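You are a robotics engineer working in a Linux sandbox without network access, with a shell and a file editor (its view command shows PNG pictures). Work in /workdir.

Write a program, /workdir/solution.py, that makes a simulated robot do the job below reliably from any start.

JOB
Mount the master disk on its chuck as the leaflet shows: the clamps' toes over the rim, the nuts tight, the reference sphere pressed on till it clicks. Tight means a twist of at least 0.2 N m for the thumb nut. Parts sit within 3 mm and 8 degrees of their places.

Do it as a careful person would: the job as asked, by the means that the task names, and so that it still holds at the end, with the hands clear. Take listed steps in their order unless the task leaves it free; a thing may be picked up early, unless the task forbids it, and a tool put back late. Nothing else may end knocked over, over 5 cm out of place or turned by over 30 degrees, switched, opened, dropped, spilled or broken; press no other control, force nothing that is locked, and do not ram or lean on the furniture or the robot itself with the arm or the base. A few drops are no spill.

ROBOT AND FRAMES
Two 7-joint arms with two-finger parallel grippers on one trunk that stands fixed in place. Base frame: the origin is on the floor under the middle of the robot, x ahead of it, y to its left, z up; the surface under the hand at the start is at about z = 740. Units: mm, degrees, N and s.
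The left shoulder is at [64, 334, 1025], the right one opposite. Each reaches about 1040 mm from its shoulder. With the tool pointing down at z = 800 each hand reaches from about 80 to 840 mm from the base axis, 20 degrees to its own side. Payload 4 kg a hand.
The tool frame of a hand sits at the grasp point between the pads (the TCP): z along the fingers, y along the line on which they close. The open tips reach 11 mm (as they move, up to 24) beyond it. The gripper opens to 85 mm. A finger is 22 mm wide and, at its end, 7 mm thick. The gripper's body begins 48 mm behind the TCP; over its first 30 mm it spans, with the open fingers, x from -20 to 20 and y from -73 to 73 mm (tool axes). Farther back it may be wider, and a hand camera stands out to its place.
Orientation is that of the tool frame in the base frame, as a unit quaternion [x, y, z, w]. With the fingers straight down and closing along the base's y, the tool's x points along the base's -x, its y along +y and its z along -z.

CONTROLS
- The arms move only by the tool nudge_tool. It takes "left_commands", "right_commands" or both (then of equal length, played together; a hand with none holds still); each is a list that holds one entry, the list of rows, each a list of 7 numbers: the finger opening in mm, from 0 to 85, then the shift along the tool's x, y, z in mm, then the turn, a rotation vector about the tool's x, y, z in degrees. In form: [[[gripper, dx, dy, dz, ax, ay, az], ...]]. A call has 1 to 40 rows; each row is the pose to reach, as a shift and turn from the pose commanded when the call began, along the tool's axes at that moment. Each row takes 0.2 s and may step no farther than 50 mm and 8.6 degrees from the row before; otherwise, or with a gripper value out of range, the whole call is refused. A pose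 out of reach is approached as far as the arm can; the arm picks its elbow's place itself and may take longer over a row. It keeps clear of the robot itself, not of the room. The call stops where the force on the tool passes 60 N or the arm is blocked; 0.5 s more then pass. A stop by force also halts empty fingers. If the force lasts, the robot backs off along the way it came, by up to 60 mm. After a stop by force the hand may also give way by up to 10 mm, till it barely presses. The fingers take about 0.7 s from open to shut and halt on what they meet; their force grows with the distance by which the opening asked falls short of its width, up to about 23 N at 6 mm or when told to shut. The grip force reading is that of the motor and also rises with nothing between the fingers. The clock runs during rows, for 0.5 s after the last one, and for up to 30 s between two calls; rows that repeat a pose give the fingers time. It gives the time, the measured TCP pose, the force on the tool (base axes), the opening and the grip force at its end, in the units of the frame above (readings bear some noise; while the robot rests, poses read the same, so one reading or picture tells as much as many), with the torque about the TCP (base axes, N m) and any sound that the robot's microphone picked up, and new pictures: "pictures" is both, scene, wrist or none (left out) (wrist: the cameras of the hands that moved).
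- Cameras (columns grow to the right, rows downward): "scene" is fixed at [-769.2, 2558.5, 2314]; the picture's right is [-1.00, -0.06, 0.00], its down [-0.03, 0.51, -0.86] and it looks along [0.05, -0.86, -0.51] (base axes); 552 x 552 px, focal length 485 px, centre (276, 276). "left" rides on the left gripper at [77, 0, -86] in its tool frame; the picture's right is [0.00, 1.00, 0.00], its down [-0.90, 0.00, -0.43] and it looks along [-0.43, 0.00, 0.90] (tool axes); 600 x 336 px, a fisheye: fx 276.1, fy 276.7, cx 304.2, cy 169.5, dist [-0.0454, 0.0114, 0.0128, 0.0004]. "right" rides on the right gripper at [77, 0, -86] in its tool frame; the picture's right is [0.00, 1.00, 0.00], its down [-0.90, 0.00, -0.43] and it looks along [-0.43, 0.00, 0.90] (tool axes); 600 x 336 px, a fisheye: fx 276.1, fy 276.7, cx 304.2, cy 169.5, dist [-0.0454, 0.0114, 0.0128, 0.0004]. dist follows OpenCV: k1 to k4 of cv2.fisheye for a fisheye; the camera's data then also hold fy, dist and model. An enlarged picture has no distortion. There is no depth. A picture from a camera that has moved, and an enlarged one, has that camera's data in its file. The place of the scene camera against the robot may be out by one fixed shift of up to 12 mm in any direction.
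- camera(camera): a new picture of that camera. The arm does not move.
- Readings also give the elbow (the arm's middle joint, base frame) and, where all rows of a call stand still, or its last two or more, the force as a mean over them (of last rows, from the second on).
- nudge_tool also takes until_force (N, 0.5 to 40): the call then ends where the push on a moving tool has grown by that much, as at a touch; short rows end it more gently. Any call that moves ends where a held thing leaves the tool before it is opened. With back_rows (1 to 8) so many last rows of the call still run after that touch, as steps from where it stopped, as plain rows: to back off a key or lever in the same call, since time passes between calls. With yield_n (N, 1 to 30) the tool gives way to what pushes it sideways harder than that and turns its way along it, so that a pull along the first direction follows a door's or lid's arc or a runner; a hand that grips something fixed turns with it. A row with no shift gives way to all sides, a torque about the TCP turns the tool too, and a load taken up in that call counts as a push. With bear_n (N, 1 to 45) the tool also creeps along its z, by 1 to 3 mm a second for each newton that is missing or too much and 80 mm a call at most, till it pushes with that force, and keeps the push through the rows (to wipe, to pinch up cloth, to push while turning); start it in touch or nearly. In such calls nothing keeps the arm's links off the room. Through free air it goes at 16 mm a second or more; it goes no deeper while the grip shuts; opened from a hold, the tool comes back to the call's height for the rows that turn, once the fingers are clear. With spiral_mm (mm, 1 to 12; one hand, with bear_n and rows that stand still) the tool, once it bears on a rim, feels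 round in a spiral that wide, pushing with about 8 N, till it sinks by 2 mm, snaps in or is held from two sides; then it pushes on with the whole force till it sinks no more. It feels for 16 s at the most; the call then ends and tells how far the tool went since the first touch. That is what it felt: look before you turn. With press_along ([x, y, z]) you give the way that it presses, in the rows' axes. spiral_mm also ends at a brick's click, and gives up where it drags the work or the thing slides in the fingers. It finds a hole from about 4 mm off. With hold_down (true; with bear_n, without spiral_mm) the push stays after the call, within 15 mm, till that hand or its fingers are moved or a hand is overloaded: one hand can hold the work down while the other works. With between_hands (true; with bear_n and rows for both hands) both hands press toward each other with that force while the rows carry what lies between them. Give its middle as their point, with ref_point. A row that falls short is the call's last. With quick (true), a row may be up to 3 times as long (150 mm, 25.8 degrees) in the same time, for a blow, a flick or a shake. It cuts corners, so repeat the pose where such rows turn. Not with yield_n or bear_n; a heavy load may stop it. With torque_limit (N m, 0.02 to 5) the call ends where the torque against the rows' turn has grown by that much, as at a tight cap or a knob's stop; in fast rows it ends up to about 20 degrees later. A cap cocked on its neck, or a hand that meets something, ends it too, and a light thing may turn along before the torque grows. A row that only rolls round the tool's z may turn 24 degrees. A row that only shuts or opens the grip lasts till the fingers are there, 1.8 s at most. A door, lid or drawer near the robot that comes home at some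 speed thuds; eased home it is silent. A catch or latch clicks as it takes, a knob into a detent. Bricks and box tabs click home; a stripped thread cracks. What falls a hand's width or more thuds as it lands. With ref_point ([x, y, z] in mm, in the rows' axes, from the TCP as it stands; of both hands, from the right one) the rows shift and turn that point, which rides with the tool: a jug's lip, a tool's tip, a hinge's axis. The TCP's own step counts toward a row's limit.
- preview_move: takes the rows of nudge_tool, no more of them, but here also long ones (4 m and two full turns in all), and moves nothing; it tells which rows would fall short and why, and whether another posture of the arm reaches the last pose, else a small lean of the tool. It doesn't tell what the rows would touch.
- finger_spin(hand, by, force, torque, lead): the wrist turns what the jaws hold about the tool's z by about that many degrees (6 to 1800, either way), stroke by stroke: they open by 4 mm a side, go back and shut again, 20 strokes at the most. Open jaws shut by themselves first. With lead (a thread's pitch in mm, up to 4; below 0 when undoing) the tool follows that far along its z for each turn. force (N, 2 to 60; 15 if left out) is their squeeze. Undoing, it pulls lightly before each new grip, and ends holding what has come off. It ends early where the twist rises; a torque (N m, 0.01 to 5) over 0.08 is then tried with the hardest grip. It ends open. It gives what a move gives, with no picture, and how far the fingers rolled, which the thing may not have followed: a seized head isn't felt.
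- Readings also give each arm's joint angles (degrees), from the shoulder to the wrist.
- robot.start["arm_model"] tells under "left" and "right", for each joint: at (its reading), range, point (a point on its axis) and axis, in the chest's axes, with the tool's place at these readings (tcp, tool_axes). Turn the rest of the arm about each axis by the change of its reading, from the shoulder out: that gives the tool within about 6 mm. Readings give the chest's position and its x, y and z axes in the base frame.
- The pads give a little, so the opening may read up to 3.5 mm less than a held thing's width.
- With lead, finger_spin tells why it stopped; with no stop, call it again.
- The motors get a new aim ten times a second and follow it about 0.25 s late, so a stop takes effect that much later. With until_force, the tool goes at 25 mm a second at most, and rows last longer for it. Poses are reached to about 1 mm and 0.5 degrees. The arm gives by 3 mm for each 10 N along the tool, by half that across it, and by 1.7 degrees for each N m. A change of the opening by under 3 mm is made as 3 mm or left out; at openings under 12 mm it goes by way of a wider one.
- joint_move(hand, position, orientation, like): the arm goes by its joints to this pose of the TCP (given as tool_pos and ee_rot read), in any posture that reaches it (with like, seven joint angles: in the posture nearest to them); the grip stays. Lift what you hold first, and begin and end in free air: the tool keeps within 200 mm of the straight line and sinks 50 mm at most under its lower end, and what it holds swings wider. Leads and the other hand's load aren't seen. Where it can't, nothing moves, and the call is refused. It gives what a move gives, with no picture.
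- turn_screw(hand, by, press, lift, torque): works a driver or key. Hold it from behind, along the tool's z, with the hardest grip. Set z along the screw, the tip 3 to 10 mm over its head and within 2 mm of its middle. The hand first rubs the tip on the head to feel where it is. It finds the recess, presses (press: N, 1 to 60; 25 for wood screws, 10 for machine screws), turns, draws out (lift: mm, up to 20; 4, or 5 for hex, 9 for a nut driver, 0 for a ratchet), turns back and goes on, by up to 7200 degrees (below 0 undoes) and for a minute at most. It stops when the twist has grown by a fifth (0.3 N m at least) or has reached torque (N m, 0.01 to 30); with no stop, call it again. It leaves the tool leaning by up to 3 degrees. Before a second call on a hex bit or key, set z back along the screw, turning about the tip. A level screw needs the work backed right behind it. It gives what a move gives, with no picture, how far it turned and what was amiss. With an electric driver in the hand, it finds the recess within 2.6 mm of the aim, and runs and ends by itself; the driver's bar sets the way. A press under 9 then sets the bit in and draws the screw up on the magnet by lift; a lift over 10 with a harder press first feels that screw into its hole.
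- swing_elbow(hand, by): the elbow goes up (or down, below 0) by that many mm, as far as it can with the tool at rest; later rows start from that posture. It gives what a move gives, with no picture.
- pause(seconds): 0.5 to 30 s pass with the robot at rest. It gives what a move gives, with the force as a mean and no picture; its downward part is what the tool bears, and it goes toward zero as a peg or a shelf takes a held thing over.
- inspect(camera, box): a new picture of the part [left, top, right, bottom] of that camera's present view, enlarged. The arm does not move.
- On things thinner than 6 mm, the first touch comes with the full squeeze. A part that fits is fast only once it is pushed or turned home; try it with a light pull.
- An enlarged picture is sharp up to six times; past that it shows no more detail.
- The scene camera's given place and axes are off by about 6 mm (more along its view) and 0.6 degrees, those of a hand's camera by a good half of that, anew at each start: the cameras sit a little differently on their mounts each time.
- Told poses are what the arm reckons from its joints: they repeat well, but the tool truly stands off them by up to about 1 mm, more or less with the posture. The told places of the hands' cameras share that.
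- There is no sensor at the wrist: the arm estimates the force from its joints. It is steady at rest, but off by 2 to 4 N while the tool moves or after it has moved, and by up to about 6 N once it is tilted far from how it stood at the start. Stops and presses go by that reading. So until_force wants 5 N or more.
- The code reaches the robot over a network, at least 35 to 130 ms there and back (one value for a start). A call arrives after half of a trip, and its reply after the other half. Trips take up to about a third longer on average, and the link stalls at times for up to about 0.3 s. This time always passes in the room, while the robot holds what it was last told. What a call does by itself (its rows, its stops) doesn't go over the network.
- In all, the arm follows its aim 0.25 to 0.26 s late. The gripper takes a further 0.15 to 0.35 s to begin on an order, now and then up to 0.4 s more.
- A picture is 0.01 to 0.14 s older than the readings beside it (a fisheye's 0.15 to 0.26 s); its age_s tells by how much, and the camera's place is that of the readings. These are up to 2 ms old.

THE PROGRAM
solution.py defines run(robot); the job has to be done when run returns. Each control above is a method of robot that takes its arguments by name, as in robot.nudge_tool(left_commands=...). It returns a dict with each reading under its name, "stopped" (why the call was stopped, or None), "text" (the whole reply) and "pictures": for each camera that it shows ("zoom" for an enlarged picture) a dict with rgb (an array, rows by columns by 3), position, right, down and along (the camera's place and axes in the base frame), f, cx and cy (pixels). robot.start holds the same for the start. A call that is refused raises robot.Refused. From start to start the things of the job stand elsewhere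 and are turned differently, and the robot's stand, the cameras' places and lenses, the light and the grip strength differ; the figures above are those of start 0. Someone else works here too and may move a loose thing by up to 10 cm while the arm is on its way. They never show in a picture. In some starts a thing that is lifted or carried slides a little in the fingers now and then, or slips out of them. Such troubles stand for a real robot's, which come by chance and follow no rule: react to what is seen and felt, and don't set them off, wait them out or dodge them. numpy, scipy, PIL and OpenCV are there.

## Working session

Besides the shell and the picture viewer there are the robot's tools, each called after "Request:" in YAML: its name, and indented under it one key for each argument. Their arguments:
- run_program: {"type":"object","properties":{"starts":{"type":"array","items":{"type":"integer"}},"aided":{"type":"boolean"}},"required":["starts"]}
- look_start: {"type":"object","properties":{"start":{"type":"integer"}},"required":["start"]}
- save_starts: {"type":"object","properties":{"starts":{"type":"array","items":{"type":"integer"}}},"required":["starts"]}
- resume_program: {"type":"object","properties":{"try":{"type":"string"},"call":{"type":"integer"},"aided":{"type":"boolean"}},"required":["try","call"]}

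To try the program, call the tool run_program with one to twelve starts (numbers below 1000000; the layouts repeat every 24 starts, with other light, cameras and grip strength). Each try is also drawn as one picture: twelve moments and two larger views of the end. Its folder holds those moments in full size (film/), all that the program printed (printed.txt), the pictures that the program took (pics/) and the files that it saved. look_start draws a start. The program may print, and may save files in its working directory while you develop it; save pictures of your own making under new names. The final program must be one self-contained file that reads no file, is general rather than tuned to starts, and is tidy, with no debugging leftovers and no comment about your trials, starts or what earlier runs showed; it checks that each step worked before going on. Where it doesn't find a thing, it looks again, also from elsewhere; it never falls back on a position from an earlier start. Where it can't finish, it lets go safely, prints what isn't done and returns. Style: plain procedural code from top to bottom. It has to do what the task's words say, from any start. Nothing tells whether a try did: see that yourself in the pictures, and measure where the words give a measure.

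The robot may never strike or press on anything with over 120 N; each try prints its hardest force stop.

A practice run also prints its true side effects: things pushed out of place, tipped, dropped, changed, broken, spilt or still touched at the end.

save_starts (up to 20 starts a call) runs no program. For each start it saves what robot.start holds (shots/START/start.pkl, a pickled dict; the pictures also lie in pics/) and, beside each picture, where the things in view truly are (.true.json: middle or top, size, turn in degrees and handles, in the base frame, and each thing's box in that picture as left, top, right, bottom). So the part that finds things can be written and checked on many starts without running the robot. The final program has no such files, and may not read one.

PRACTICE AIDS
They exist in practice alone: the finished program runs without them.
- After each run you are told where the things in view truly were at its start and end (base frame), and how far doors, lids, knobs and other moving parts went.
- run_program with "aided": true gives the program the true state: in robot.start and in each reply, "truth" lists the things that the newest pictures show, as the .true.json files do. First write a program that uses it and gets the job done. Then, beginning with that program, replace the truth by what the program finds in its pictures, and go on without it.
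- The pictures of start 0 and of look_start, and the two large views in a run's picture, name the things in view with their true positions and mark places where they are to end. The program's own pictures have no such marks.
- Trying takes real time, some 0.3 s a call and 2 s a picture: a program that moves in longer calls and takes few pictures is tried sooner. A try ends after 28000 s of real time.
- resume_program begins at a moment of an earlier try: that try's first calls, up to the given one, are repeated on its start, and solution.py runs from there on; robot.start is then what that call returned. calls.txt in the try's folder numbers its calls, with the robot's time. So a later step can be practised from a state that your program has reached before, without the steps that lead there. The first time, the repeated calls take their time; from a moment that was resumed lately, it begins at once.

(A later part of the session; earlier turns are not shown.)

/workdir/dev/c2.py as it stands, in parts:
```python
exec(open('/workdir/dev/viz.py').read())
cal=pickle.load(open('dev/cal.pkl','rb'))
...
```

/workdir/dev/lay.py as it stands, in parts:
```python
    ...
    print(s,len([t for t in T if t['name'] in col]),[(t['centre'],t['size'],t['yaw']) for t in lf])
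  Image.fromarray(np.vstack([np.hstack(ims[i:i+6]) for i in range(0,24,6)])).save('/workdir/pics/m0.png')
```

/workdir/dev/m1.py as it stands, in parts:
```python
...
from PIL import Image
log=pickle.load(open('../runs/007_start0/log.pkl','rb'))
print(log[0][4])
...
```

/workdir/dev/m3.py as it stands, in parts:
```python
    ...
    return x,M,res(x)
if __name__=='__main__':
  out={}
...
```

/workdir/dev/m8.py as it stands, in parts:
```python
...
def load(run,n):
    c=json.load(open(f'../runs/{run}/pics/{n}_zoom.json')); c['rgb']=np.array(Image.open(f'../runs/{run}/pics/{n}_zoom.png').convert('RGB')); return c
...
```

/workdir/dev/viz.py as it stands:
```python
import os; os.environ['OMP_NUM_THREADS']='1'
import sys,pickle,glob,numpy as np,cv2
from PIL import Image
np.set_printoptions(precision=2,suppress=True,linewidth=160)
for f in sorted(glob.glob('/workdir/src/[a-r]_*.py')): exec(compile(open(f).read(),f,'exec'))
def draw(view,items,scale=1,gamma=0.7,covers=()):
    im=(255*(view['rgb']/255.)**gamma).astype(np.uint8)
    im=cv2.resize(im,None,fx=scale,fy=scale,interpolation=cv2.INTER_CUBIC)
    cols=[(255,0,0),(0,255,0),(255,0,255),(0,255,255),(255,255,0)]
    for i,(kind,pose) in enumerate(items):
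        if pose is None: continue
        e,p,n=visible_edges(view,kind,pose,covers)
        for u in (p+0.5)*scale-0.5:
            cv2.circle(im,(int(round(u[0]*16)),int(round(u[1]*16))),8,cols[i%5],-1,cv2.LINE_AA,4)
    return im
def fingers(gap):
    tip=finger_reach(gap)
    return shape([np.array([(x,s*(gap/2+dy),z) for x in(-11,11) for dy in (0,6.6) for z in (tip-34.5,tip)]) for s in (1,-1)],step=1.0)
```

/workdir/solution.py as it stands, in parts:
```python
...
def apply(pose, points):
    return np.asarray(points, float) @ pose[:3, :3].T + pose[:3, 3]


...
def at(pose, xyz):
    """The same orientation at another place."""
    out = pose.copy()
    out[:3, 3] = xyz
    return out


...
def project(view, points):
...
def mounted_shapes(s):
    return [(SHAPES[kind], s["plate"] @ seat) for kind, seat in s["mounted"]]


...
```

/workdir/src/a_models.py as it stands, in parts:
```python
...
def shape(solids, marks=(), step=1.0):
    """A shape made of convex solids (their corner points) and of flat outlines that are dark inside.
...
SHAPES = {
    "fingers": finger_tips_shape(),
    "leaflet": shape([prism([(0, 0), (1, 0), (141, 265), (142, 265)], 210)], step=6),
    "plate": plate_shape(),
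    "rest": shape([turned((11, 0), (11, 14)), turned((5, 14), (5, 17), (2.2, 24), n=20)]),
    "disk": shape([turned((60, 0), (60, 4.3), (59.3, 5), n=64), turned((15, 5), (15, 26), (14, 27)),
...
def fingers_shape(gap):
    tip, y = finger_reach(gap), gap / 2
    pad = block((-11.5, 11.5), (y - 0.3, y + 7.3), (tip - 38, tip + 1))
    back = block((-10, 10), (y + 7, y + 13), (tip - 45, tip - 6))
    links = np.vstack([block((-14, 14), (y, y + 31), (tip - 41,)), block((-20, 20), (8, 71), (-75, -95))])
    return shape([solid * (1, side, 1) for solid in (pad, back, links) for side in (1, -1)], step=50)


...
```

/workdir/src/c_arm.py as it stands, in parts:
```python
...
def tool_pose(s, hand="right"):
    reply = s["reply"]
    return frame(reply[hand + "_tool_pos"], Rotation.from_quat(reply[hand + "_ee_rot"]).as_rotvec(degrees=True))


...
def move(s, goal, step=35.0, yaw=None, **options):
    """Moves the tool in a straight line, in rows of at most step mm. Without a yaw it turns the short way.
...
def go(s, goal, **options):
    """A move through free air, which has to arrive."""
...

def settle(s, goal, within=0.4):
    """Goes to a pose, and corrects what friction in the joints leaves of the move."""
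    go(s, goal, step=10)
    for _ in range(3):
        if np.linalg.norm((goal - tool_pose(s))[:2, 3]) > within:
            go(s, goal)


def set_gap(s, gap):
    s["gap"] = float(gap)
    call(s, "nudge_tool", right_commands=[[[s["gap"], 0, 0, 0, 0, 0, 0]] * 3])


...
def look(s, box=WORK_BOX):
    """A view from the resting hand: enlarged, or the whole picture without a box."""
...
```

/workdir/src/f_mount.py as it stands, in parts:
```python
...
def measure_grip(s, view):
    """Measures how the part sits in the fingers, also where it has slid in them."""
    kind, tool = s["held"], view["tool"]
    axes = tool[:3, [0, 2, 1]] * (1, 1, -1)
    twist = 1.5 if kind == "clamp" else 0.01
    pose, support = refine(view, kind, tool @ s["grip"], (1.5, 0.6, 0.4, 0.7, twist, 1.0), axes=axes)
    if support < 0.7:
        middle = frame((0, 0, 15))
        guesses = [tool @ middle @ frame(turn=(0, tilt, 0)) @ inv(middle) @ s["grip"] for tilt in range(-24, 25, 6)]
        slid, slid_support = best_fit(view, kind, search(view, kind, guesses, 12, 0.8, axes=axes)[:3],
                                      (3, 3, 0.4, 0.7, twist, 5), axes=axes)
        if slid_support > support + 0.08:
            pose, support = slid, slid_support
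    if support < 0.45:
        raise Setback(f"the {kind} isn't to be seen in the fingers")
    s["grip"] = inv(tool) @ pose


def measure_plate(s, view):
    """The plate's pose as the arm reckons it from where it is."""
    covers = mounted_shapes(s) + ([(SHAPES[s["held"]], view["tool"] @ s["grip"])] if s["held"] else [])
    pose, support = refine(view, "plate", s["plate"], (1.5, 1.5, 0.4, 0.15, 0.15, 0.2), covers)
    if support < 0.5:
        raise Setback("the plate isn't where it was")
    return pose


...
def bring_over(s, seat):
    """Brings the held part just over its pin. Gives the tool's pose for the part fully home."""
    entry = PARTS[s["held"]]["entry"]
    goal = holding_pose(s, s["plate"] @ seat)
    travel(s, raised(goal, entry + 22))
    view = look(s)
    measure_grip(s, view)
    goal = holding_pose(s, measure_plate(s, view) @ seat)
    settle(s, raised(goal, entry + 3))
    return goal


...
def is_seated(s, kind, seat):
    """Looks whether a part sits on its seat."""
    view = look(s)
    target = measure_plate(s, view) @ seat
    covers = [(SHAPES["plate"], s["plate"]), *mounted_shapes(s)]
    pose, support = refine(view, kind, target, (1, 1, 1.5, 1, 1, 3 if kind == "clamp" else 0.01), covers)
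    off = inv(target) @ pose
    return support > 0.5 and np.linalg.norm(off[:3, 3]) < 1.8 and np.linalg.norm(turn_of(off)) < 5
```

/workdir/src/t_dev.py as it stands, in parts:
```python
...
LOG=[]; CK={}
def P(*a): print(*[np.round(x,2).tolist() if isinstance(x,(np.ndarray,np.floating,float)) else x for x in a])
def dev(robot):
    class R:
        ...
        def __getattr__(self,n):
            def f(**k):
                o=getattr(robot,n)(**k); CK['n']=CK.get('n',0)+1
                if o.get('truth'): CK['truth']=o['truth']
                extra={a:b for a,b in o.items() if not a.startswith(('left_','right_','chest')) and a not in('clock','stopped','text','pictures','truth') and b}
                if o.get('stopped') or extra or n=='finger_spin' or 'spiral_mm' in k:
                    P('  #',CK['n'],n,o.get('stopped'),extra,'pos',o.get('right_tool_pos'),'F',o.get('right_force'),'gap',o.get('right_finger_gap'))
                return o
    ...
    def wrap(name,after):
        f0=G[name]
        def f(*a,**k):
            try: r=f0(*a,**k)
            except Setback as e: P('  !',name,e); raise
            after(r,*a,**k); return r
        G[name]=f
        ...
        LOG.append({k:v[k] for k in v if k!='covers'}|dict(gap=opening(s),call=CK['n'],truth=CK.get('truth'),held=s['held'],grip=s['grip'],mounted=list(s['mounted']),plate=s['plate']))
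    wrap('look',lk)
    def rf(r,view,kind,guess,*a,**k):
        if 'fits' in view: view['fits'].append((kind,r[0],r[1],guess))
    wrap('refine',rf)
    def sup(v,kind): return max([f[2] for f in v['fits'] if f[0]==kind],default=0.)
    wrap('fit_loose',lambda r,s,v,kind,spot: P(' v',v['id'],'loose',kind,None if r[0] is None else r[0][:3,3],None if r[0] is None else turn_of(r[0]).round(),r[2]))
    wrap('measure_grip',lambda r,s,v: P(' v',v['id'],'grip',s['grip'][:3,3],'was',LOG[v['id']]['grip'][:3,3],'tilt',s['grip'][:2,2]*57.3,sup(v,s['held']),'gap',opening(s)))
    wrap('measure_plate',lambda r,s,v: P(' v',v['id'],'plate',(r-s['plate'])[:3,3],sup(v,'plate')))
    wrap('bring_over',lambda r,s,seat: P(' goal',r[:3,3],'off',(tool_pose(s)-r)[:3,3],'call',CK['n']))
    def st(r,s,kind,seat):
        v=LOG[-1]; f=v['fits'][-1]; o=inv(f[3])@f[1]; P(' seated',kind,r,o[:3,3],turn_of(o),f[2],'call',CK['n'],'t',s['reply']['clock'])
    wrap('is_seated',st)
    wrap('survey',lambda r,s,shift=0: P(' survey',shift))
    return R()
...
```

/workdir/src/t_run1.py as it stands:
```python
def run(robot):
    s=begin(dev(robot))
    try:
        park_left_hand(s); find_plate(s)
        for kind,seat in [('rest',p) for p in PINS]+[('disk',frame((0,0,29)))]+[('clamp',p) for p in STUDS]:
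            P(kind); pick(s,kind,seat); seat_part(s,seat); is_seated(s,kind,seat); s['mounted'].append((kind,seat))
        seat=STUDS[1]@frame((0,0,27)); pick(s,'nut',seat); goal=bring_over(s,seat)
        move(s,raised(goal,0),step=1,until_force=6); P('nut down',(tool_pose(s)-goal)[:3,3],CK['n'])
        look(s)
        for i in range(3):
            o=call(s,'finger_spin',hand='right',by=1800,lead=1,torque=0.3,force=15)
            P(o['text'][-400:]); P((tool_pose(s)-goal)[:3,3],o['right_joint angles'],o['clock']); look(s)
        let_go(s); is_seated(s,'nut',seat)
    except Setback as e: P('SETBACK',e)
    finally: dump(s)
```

```bash
cd /workdir; sed -i "s/if not a.startswith(('left_','right_','chest'))/if not a.startswith(('left','right','chest'))/" src/t_dev.py; grep -v 'nudge_tool None' runs/014_start1/printed.txt | grep -v "pause None" | sed 's/{"right joints[^}]*}//' | cut -c1-200
cat > dev/ov.py <<'E'
# ov.py run cols scale ids...   overlays of the best fits
exec(open('/workdir/dev/viz.py').read())
def views(d):
    L=pickle.load(open(d+'/log.pkl','rb'))
    for v in L['log']:
        v['rgb']=cv2.imdecode(v['rgb'],1); v['covers']=[(fingers_shape(round(v['gap'])),v['tool'])]
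    return L
def overlay(v):
    best={}
    for k,p,sup,g in v['fits']:
        if sup>=best.get(k,(None,-1))[1]: best[k]=(p,sup)
    cov=[(SHAPES[k],v['plate']@p) for k,p in v['mounted']]+([(SHAPES[v['held']],best[v['held']][0])] if v['held'] in best else [])
    im=draw(v,[(k,p) for k,(p,_) in best.items()],covers=cov)
    im=cv2.resize(im,(600,600)) if im.shape[0]!=600 else im
    cv2.putText(im,f"{v['id']} "+' '.join(f'{k} {x[1]:.2f}' for k,x in best.items()),(5,25),0,.8,(255,255,0),2)
    return im
def sheet(ims,cols,scale,out='/workdir/pics/m0.png'):
    while len(ims)%cols: ims.append(ims[0]*0)
    a=np.vstack([np.hstack(ims[i:i+cols]) for i in range(0,len(ims),cols)])
    Image.fromarray(cv2.resize(a,None,fx=scale,fy=scale,interpolation=cv2.INTER_AREA)).save(out)
if __name__=='__main__':
    L=views(glob.glob('/workdir/runs/'+sys.argv[1])[0])
    sheet([overlay(L['log'][int(i)]) for i in sys.argv[4:]],int(sys.argv[2]),float(sys.argv[3]))
E
python3 dev/ov.py 014_start1 3 0.8 11 12 13 23 24 25
```

```text
 survey 0
rest
 v 10 loose rest [404.24, -217.46, 740.29] [0.0, 0.0, -0.0] 0.66
 v 11 loose rest [404.27, -217.55, 740.28] [0.0, 0.0, 0.0] 0.66
 v 12 grip [-1.63, 0.01, 29.15] was [0.46, 0.0, 26.72] tilt [-0.06, 0.41] 0.86 gap 21.6
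 v 12 plate [-0.03, 0.12, -0.07] 0.8
 goal [626.05, -386.61, 784.42] off [0.55, -0.69, 11.48] call 55
 v 13 plate [-0.04, 0.11, 0.08] 0.86
 seated rest True [-0.08, -0.06, -0.77] [0.01, 0.07, 0.0] 0.88 call 60 t 98.8
rest
 v 14 loose rest [484.28, -199.42, 740.28] [0.0, 0.0, 0.0] 0.71
 v 15 loose rest [484.51, -199.38, 740.28] [0.0, 0.0, 0.0] 0.72
 v 16 grip [-1.54, 0.06, 28.81] was [0.45, 0.0, 26.32] tilt [0.52, -0.27] 0.9 gap 22.1
 v 16 plate [-0.22, 0.24, -0.2] 0.81
 goal [531.12, -448.33, 783.91] off [-0.22, -0.07, 12.49] call 81
 v 17 plate [-0.28, 0.42, -0.23] 0.8
 seated rest True [0.15, -0.07, -0.81] [0.01, -0.06, 0.0] 0.9 call 86 t 134.1
rest
 v 18 loose rest [416.65, -294.29, 740.28] [0.0, 0.0, -0.0] 0.78
 v 19 loose rest [416.69, -294.22, 740.27] [0.0, 0.0, 0.0] 0.77
 v 20 grip [-1.9, 0.01, 29.01] was [0.23, 0.0, 26.33] tilt [-0.07, 0.34] 0.87 gap 22.1
 v 20 plate [-0.0, 0.09, -0.49] 0.85
 goal [632.3, -499.83, 783.88] off [0.7, 0.23, 12.12] call 107
 v 21 plate [-0.17, 0.06, -0.25] 0.83
 seated rest True [-0.04, 0.03, -0.72] [-0.08, 0.01, 0.0] 0.84 call 112 t 168.0
disk
 v 22 loose disk [584.32, -227.36, 747.09] [-0.0, -0.0, 0.0] 0.77
 v 23 loose disk [584.11, -226.77, 746.93] [-0.0, -0.0, -0.0] 0.79
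 v 24 grip [0.35, -0.09, 30.93] was [0.16, 0.0, 31.17] tilt [0.12, 0.47] 0.77 gap 29.9
 v 24 plate [0.1, 0.3, -0.32] 0.82
 goal [598.26, -443.53, 799.93] off [0.14, 0.73, 13.07] call 133
  ! measure_plate the plate isn't where it was
  ! is_seated the plate isn't where it was
SETBACK the plate isn't where it was
```

View /workdir/pics/m0.png

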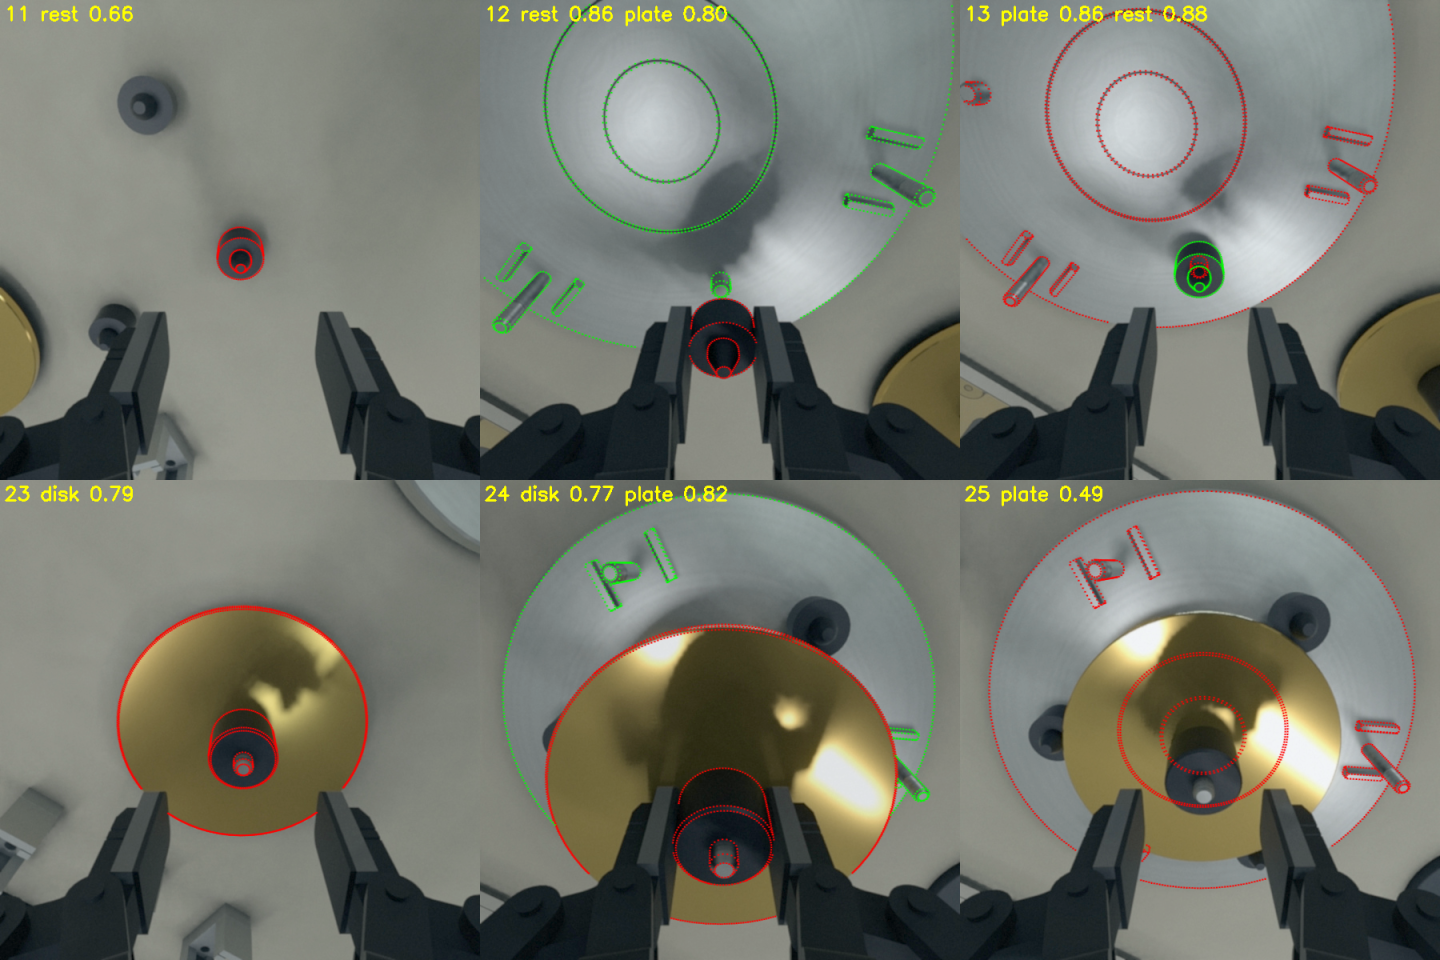

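```bash
cd /workdir; python3 - <<'E'
p='src/f_mount.py'; t=open(p).read()
t=t.replace('''def measure_plate(s, view):
    """The plate's pose as the arm reckons it from where it is."""
    covers = mounted_shapes(s) + ([(SHAPES[s["held"]], view["tool"] @ s["grip"])] if s["held"] else [])
''','''def measure_plate(s, view, kind, pose):
    """The plate's pose as the arm reckons it from where it is, seen past the part at this pose."""
    covers = [(SHAPES[kind], pose), *mounted_shapes(s)]
''').replace("measure_plate(s, view) @ seat)\n    settle","measure_plate(s, view, s[\"held\"], view[\"tool\"] @ s[\"grip\"]) @ seat)\n    settle")
t=t.replace("target = measure_plate(s, view) @ seat","target = measure_plate(s, view, kind, s[\"plate\"] @ seat) @ seat")
t=t.replace("(1.5, 0.6, 0.4, 0.7, twist, 1.0)","(1.5, 0.15, 0.4, 0.7, twist, 1.0)")
open(p,'w').write(t)
p='src/c_arm.py'; t=open(p).read()
a=t.index('def settle'); b=t.index('def set_gap')
t=t[:a]+'''def settle(s, goal):
    """Goes to a pose, and corrects what friction in the joints leaves of the move. Small moves overshoot."""
    go(s, goal, step=10)
    for _ in range(2):
        pose = tool_pose(s)
        if np.linalg.norm((goal - pose)[:2, 3]) > 0.5:
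            go(s, at(goal, 0.6 * pose[:3, 3] + 0.4 * goal[:3, 3]))


'''+t[b:]
open(p,'w').write(t)
p='src/t_dev.py'; t=open(p).read()
t=t.replace("lambda r,s,v: P(' v',v['id'],'plate'","lambda r,s,v,*a: P(' v',v['id'],'plate'")
t=t.replace("    wrap('survey'","""    m0=G['measure_grip']
    def mg(s,v):
        u=project(v,apply(v['tool']@s['grip'],(0,0,13))); c=project(dict(LOG[0],eye=v['eye']),apply(v['tool']@s['grip'],(0,0,13)))
        if CK.get('zoom'): look(s,[int(c[0]-55),int(c[1]-55),int(c[0]+55),int(c[1]+55)])
        return m0(s,v)
    G['measure_grip']=mg
    wrap('survey'""")
open(p,'w').write(t)
p='src/t_run1.py'; t=open(p).read()
t=t.replace("    try:","    CK['zoom']=1\n    try:")
open(p,'w').write(t)
E
cat src/[a-r]_*.py src/t_dev.py src/t_run1.py > solution.py
```

```text
(no output)
```

Request:
run_program:
  starts: [1,4,0]
  aided: true

```text
start 1: the program ran to its end; ended at 404 s after 261 calls; force stops 0; side effects: none; picture: runs/015_start1/film.png
truly, at the start (base frame, mm): chuck plate middle [598.0, -443.0, 765.0], turned -87.0 degrees; disk rest middle [485.0, -199.0, 752.0], turned -75.0 degrees; disk rest middle [417.0, -294.0, 752.0], turned 115.0 degrees; disk rest middle [405.0, -217.0, 752.0], turned -95.0 degrees; master disk middle [584.0, -227.0, 765.0], turned 85.0 degrees; toe clamp middle [455.0, -629.0, 753.0], turned -32.0 degrees; toe clamp middle [390.0, -389.0, 753.0], turned -106.0 degrees; toe clamp middle [600.0, -587.0, 753.0], turned -127.0 degrees; thumb nut middle [356.0, -559.0, 747.0], turned 107.0 degrees; thumb nut middle [660.0, -668.0, 747.0], turned -15.0 degrees; thumb nut middle [737.0, -653.0, 747.0], turned 74.0 degrees; reference sphere middle [433.0, -463.0, 750.0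], turned -63.0 degrees; gold flat middle [548.0, -15.0, 768.0], turned -90.0 degrees; slotted holder middle [500.0, -100.0, 757.0], turned -90.0 degrees; blue lens middle [586.0, -15.0, 768.0], turned -90.0 degrees; slotted holder middle [570.0, -100.0, 757.0], turned -90.0 degrees
truly, at the end (base frame, mm): chuck plate middle [598.0, -443.0, 765.0], turned -87.0 degrees; disk rest middle [532.0, -448.0, 768.0], turned -169.0 degrees; disk rest middle [634.0, -498.0, 768.0], turned 89.0 degrees; disk rest middle [627.0, -385.0, 768.0], turned -120.0 degrees; master disk middle [598.0, -443.0, 787.0], turned 34.0 degrees; toe clamp middle [671.0, -439.0, 769.0], turned 4.0 degrees; toe clamp middle [558.0, -383.0, 769.0], turned 124.0 degrees; toe clamp middle [566.0, -509.0, 769.0], turned -116.0 degrees; thumb nut middle [356.0, -559.0, 747.0], turned 107.0 degrees; thumb nut middle [660.0, -668.0, 747.0], turned -15.0 degrees; thumb nut middle [737.0, -653.0, 747.0], turned 74.0 degrees; reference sphere middle [433.0, -463.0, 750.0], turned -63.0 degrees; leaflet middle [869.0, -450.0, 873.0], turned -90.0 degrees; breadboard middle [605.0, 185.0, 752.0], turned -90.0 degrees; gold flat middle [548.0, -15.0, 768.0], turned -90.0 degrees; blue lens middle [586.0, -15.0, 768.0], turned -90.0 degrees
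3] [-0.0, 0.0, -32.0] 0.81
 v 32 loose clamp [462.41, -633.87, 740.3] [-0.0, -0.0, -32.0] 0.85
 v 33 grip [-0.27, 0.04, 32.01] was [-0.43, 0.0, 32.0] tilt [-0.05, -0.12] 0.8 gap 20.0
 v 33 plate [-0.14, 0.15, 0.0] 0.78
 goal [678.9, -439.13, 787.4] off [-0.0, -0.47, 37.8] call 162
 v 35 plate [0.03, -0.04, 0.01] 0.74
 seated clamp True [0.21, -0.14, 0.08] [-0.02, 0.19, 0.66] 0.8 call 168 t 256.1
clamp
 v 36 loose clamp [594.9, -594.57, 740.29] [-0.0, -0.0, -126.0] 0.91
 v 37 loose clamp [387.56, -398.19, 740.3] [-0.0, -0.0, -106.0] 0.82
 v 38 loose clamp [387.92, -397.83, 740.33] [0.0, 0.0, -106.0] 0.92
 v 39 grip [0.44, 0.03, 31.6] was [0.16, 0.0, 31.57] tilt [-0.03, 0.18] 0.79 gap 20.0
 v 39 plate [-0.32, -0.14, 0.05] 0.6
 goal [553.21, -376.85, 787.06] off [0.49, -0.05, 39.14] call 193
  # 194 nudge_tool stopped in row 22 (right hand): the force on the tool changed by as much as was asked; the commanded pose now lies on the row's line, as far along as the tool got {'stopped in row 22 (right hand)': "the force on the tool changed by as much as was asked; the commanded pose now lies on the row's line, as far along as the tool got"} pos [553.3, -376.4, 788.1] F [0.5, 0.1, 1.0] gap 20.0
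 v 41 plate [0.13, 0.17, 0.0] 0.57
 seated clamp True [-0.35, 0.25, 0.09] [-0.3, -0.54, 0.45] 0.79 call 198 t 310.8
clamp
 v 42 loose clamp [604.92, -616.66, 740.38] [0.0, -0.0, 131.0] 0.17
 survey 40
 v 49 loose clamp [634.87, -630.38, 740.34] [-0.0, 0.0, -139.0] 0.75
 v 50 loose clamp [634.73, -630.72, 740.32] [0.0, 0.0, -139.0] 0.89
 v 51 grip [-0.48, -0.04, 32.6] was [-0.59, 0.0, 32.59] tilt [-0.52, 0.13] 0.84 gap 20.0
 v 51 plate [-0.11, -0.0, -0.08] 0.77
 goal [561.08, -517.05, 787.91] off [-0.18, 0.15, 37.89] call 243
  # 244 nudge_tool stopped in row 11 (right hand): the force on the tool changed by as much as was asked; the commanded pose now lies on the row's line, as far along as the tool got {'stopped in row 11 (right hand)': "the force on the tool changed by as much as was asked; the commanded pose now lies on the row's line, as far along as the tool got"} pos [561.4, -517.0, 811.4] F [0.4, 0.1, -1.3] gap 20.0
 v 53 grip [-0.42, -0.05, 32.61] was [-0.48, -0.04, 32.6] tilt [-0.65, 0.13] 0.85 gap 20.0
 v 53 plate [-0.15, -0.3, -0.07] 0.77
 goal [561.02, -517.36, 787.92] off [-0.22, 0.36, 37.98] call 252
 v 55 plate [-0.01, -0.02, -0.09] 0.72
 seated clamp True [0.1, 0.4, -0.09] [-0.04, -0.23, -0.13] 0.79 call 258 t 397.5
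SETBACK a move didn't arrive: out of reach

start 4: the program ran to its end; ended at 565 s after 262 calls; force stops 0; side effects: none; picture: runs/015_start4/film.png
truly, at the start (base frame, mm): chuck plate middle [674.0, -412.0, 765.0], turned -82.0 degrees; disk rest middle [518.0, -185.0, 752.0], turned 46.0 degrees; disk rest middle [472.0, -257.0, 752.0], turned -103.0 degrees; disk rest middle [570.0, -238.0, 752.0], turned 94.0 degrees; master disk middle [715.0, -175.0, 765.0], turned 176.0 degrees; toe clamp middle [445.0, -366.0, 753.0], turned 157.0 degrees; toe clamp middle [526.0, -281.0, 753.0], turned -76.0 degrees; toe clamp middle [689.0, -603.0, 753.0], turned 144.0 degrees; thumb nut middle [549.0, -614.0, 747.0], turned -124.0 degrees; thumb nut middle [661.0, -676.0, 747.0], turned -75.0 degrees; thumb nut middle [409.0, -603.0, 747.0], turned -43.0 degrees; reference sphere middle [407.0, -488.0, 750.0], turned 121.0 degrees; slotted holder middle [550.0, -50.0, 757.0], turned -90.0 degrees; gold flat middle [598.0, 35.0, 768.0], turned -90.0 degrees; blue lens middle [636.0, 35.0, 768.0], turned -90.0 degrees; slotted holder middle [620.0, -50.0, 757.0], turned -90.0 degrees
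truly, at the end (base frame, mm): chuck plate middle [674.0, -412.0, 765.0], turned -82.0 degrees; disk rest middle [699.0, -351.0, 768.0], turned 25.0 degrees; disk rest middle [609.0, -420.0, 768.0], turned -131.0 degrees; disk rest middle [714.0, -464.0, 768.0], turned 73.0 degrees; master disk middle [674.0, -412.0, 787.0], turned 129.0 degrees; toe clamp middle [746.0, -402.0, 769.0], turned 7.0 degrees; toe clamp middle [646.0, -479.0, 769.0], turned -112.0 degrees; toe clamp middle [630.0, -354.0, 769.0], turned 128.0 degrees; thumb nut middle [549.0, -614.0, 747.0], turned -124.0 degrees; thumb nut middle [661.0, -676.0, 747.0], turned -75.0 degrees; thumb nut middle [625.0, -348.0, 790.0], turned -26.0 degrees; reference sphere middle [407.0, -488.0, 750.0], turned 121.0 degrees; disk pad middle [668.0, -175.0, 744.0], turned 97.0 degrees; leaflet middle [919.0, -400.0, 873.0], turned -90.0 degrees; slotted holder middle [620.0, -50.0, 757.0], turned -90.0 degrees; slotted holder middle [690.0, -50.0, 757.0], turned -90.0 degrees
] 0.74 gap 25.6
 v 49 plate [0.03, -0.2, -0.12] 0.8
 goal [624.71, -347.41, 808.79] off [0.19, 0.31, 10.21] call 246
  # 247 nudge_tool stopped in row 6 (right hand): the force on the tool changed by as much as was asked; the commanded pose now lies on the row's line, as far along as the tool got {'stopped in row 6 (right hand)': "the force on the tool changed by as much as was asked; the commanded pose now lies on the row's line, as far along as the tool got"} pos [624.7, -347.5, 815.8] F [-0.4, 0.3, 0.7] gap 25.6
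nut down [-0.01, -0.09, 7.01] 247
  # 250 finger_spin None {'fingers rolled': 780.0, 'strokes': 5} pos [624.6, -348.0, 813.2] F [-0.1, 1.1, -0.1] gap 38.4
, -0.002]
right_force: [-0.1, 1.1, -0.1]
right_mean force: [-0.18, 1.01, -0.15]
right_ft_torque: [-0.21, -0.19, -0.07]
right_finger_gap: 38.4
right_grip_force: 0.1
right_joint angles: [21.5, 54.4, 46.4, 79.3, -41.3, 64.2, -160.8]
right_elbow: [384.0, -209.9, 1266.1]
chest position: [-0.0, -0.0, 1024.8]
chest axes: [[1.0, 0.0, 0.0], [0.0, 1.0, 0.0], [0.0, 0.0, 1.0]]
fingers rolled: 780.0
strokes: 5
[-0.11, -0.59, 4.41] [21.5, 54.4, 46.4, 79.3, -41.3, 64.2, -160.8] 431.6
  # 253 finger_spin None {'fingers rolled': 720.0, 'strokes': 5} pos [624.8, -347.3, 812.0] F [-0.4, -0.5, -0.8] gap 38.4
, 0.001]
right_force: [-0.4, -0.5, -0.8]
right_mean force: [-0.56, -0.39, -0.3]
right_ft_torque: [-0.09, -0.04, -0.01]
right_finger_gap: 38.4
right_grip_force: 0.0
right_joint angles: [21.5, 54.1, 45.8, 79.9, -41.2, 63.1, -161.4]
right_elbow: [381.8, -211.0, 1268.1]
chest position: [-0.0, -0.0, 1024.8]
chest axes: [[1.0, 0.0, 0.0], [0.0, 1.0, 0.0], [0.0, 0.0, 1.0]]
fingers rolled: 720.0
strokes: 5
[0.09, 0.11, 3.21] [21.5, 54.1, 45.8, 79.9, -41.2, 63.1, -161.4] 492.6
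  # 256 finger_spin the twist at the wrist rose to the torque asked for {'fingers rolled': 681.0, 'strokes': 6} pos [624.3, -348.1, 811.3] F [-1.0, 0.6, -1.3] gap 38.4
[-0.91, 0.45, -1.23]
right_ft_torque: [-0.18, -0.28, 0.06]
right_finger_gap: 38.4
right_grip_force: 0.0
right_joint angles: [10.9, 48.8, 24.3, 80.1, -22.9, 55.3, -82.7]
right_elbow: [373.9, -274.9, 1299.9]
chest position: [-0.0, -0.0, 1024.8]
chest axes: [[1.0, 0.0, 0.0], [0.0, 1.0, 0.0], [0.0, 0.0, 1.0]]
fingers rolled: 681.0
strokes: 6
stopped: the twist at the wrist rose to the torque asked for
[-0.41, -0.69, 2.51] [10.9, 48.8, 24.3, 80.1, -22.9, 55.3, -82.7] 560.4
 v 55 plate [0.22, -0.29, -0.12] 0.88
 seated nut True [0.13, -0.05, -0.08] [0.13, 0.0, 0.0] 0.82 call 262 t 565.0

start 0: the program ran to its end; ended at 166 s after 98 calls; force stops 0; side effects: none; picture: runs/015_start0/film.png
truly, at the start (base frame, mm): chuck plate middle [731.0, -366.0, 765.0], turned 96.0 degrees; disk rest middle [471.0, -362.0, 752.0], turned 180.0 degrees; disk rest middle [642.0, -191.0, 752.0], turned -172.0 degrees; disk rest middle [602.0, -222.0, 752.0], turned -175.0 degrees; master disk middle [787.0, -154.0, 762.0], turned -88.0 degrees; toe clamp middle [552.0, -428.0, 753.0], turned 175.0 degrees; toe clamp middle [572.0, -347.0, 753.0], turned 171.0 degrees; toe clamp middle [558.0, -622.0, 753.0], turned 25.0 degrees; thumb nut middle [739.0, -618.0, 747.0], turned -13.0 degrees; thumb nut middle [463.0, -540.0, 747.0], turned 152.0 degrees; thumb nut middle [742.0, -569.0, 747.0], turned 70.0 degrees; reference sphere middle [662.0, -568.0, 750.0], turned -178.0 degrees; slotted holder middle [600.0, -50.0, 757.0], turned -90.0 degrees; gold flat middle [648.0, 35.0, 768.0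], turned -90.0 degrees; slotted holder middle [670.0, -50.0, 757.0], turned -90.0 degrees; blue lens middle [686.0, 35.0, 768.0], turned -90.0 degrees
truly, at the end (base frame, mm): chuck plate middle [731.0, -366.0, 765.0], turned 96.0 degrees; disk rest middle [470.0, -310.0, 752.0], turned -177.0 degrees; disk rest middle [693.0, -314.0, 768.0], turned 63.0 degrees; disk rest middle [705.0, -426.0, 768.0], turned 167.0 degrees; master disk middle [787.0, -154.0, 762.0], turned -88.0 degrees; toe clamp middle [552.0, -428.0, 753.0], turned 175.0 degrees; toe clamp middle [572.0, -347.0, 753.0], turned 171.0 degrees; toe clamp middle [558.0, -622.0, 753.0], turned 25.0 degrees; thumb nut middle [739.0, -618.0, 747.0], turned -13.0 degrees; thumb nut middle [463.0, -540.0, 747.0], turned 152.0 degrees; thumb nut middle [742.0, -569.0, 747.0], turned 70.0 degrees; reference sphere middle [662.0, -568.0, 750.0], turned -178.0 degrees; disk pad middle [717.0, -192.0, 744.0], turned 89.0 degrees; slotted holder middle [600.0, -50.0, 757.0], turned -90.0 degrees; slotted holder middle [670.0, -50.0, 757.0], turned -90.0 degrees; slotted holder middle [740.0, -50.0, 757.0], turned -90.0 degrees
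 survey 0
rest
 v 10 loose rest [641.91, -192.0, 739.93] [0.0, -0.0, -0.0] 0.92
 v 11 loose rest [642.64, -191.92, 739.98] [-0.0, 0.0, -0.0] 0.65
 v 12 grip [-1.39, -0.0, 28.31] was [-0.26, 0.0, 26.32] tilt [0.35, -0.29] 0.86 gap 21.6
 v 12 plate [0.1, -0.09, -0.2] 0.94
 goal [692.14, -314.33, 783.13] off [0.16, 0.23, 11.37] call 53
 v 14 plate [-0.1, 0.0, -0.04] 0.93
 seated rest True [-0.08, 0.01, -0.81] [0.07, -0.03, 0.0] 0.94 call 58 t 108.6
rest
 v 15 loose rest [601.72, -222.48, 739.94] [0.0, 0.0, 0.0] 0.89
 v 16 loose rest [601.76, -222.08, 739.94] [0.0, -0.0, 0.0] 0.92
 v 17 grip [-1.11, -0.04, 28.76] was [0.18, 0.0, 26.56] tilt [0.39, 0.3] 0.89 gap 22.0
 v 17 plate [0.11, 0.02, -0.27] 0.81
 goal [704.21, -426.84, 783.49] off [-0.41, -0.26, 11.71] call 79
 v 19 plate [-0.01, 0.15, -0.14] 0.85
 seated rest True [0.07, 0.19, -0.75] [-0.05, -0.01, -0.0] 0.87 call 85 t 145.8
rest
 v 20 loose rest [470.18, -362.37, 739.94] [0.0, -0.0, -0.0] 0.91
 v 21 loose rest [470.2, -362.18, 739.94] [0.0, -0.0, 0.0] 0.91
SETBACK the fingers didn't close on the rest
```

```bash
cd /workdir; tail -5 runs/015_start1/calls.txt | cut -c1-400; grep -v '  #' runs/015_start4/printed.txt | grep -E 'grip|loose|seated' | cut -c1-120
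cat > dev/g1.py <<'E'
exec(open('/workdir/dev/ov.py').read().split("if __name__")[0])
ims=[]
L=views('runs/015_start4')
seen=set()
for v in L['log']:
    if v['f']>1000 and v['held'] not in seen:
        seen.add(v['held']); ims.append(draw(v,[(v['held'],v['tool']@v['grip'])],gamma=.55))
sheet(ims,2,1.15)
E
python3 dev/g1.py
```

```text
257 397.5 s pause
258 397.6 s inspect
259 399.4 s nudge_tool
260 402.6 s nudge_tool
261 403.8 s nudge_tool
 v 10 loose rest [518.1, -185.81, 739.9] [0.0, 0.0, -0.0] 0.85
 v 11 loose rest [518.07, -185.95, 739.9] [0.0, 0.0, 0.0] 0.85
 v 12 grip [0.26, 0.06, 26.21] was [0.41, 0.0, 26.19] tilt [-0.18, 0.11] 0.9 gap 22.0
 seated rest True [0.36, -0.13, -0.16] [0.05, 0.06, -0.0] 0.88 call 59 t 95.4
 v 15 loose rest [472.21, -257.53, 739.9] [0.0, -0.0, 0.0] 0.93
 v 16 loose rest [472.41, -257.53, 739.9] [0.0, 0.0, 0.0] 0.87
 v 17 grip [0.52, 0.0, 27.12] was [0.49, 0.0, 27.1] tilt [0.14, -0.17] 0.89 gap 21.6
 seated rest True [-0.29, -0.18, -0.19] [0.03, -0.04, -0.0] 0.92 call 84 t 129.0
 v 20 loose rest [569.55, -238.35, 739.9] [0.0, -0.0, 0.0] 0.92
 v 21 loose rest [569.63, -238.52, 739.89] [0.0, -0.0, 0.0] 0.92
 v 22 grip [0.33, -0.0, 26.32] was [0.34, 0.0, 26.31] tilt [0.14, -0.01] 0.87 gap 22.0
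 seated rest True [0.15, 0.41, -0.06] [-0.1, 0.07, -0.0] 0.83 call 112 t 164.0
 v 25 loose disk [712.55, -174.73, 746.81] [0.0, 7.0, 0.0] 0.85
 v 26 loose disk [712.13, -174.79, 746.96] [0.0, 8.0, 0.0] 0.81
 v 27 grip [-0.66, -0.05, 31.63] was [-0.92, 0.0, 31.62] tilt [0.06, 0.09] 0.85 gap 30.0
 seated disk True [0.51, 0.22, 0.17] [-0.06, -0.01, 0.0] 0.81 call 140 t 203.8
 v 30 loose clamp [527.87, -289.78, 739.84] [-0.0, -0.0, -75.0] 0.94
 v 31 loose clamp [436.9, -362.85, 739.86] [0.0, -0.0, 156.0] 0.97
 v 32 loose clamp [437.06, -362.68, 739.91] [0.0, -0.0, 157.0] 0.89
 v 33 grip [-0.28, 0.09, 32.21] was [-0.64, 0.0, 32.19] tilt [0.14, 0.07] 0.73 gap 20.0
 seated clamp True [0.37, 0.33, 0.12] [-0.16, 0.25, -0.27] 0.82 call 170 t 252.5
 v 36 loose clamp [527.8, -289.81, 739.85] [-0.0, -0.0, -75.0] 0.93
 v 37 loose clamp [681.38, -598.02, 739.87] [-0.0, -0.0, 144.0] 0.97
 v 38 loose clamp [682.03, -598.04, 739.86] [0.0, -0.0, 144.0] 0.94
 v 39 grip [-0.3, 0.05, 31.95] was [-0.3, 0.0, 31.94] tilt [-0.14, -0.15] 0.73 gap 20.0
 seated clamp True [0.16, -0.28, -0.1] [-0.02, 0.11, 0.09] 0.84 call 200 t 302.0
 v 42 loose clamp [528.03, -290.08, 739.88] [-0.0, -0.0, -75.0] 0.95
 v 43 loose clamp [528.15, -289.93, 739.87] [-0.0, -0.0, -76.0] 1.0
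 v 44 grip [0.33, 0.05, 32.34] was [0.28, 0.0, 32.32] tilt [-0.04, 0.3] 0.79 gap 20.0
 seated clamp True [-0.22, 0.03, 0.31] [0.01, -0.33, 0.35] 0.88 call 226 t 342.5
 v 47 loose nut [408.05, -603.1, 739.94] [0.0, 0.0, 0.0] 0.74
 v 48 loose nut [408.14, -603.05, 739.94] [0.0, 0.0, 0.0] 0.72
 v 49 grip [0.48, -0.12, 26.97] was [0.44, 0.0, 26.96] tilt [0.27, -0.1] 0.74 gap 25.6
right_grip_force: 0.1
right_grip_force: 0.0
right_grip_force: 0.0
 seated nut True [0.13, -0.05, -0.08] [0.13, 0.0, 0.0] 0.82 call 262 t 565.0
```

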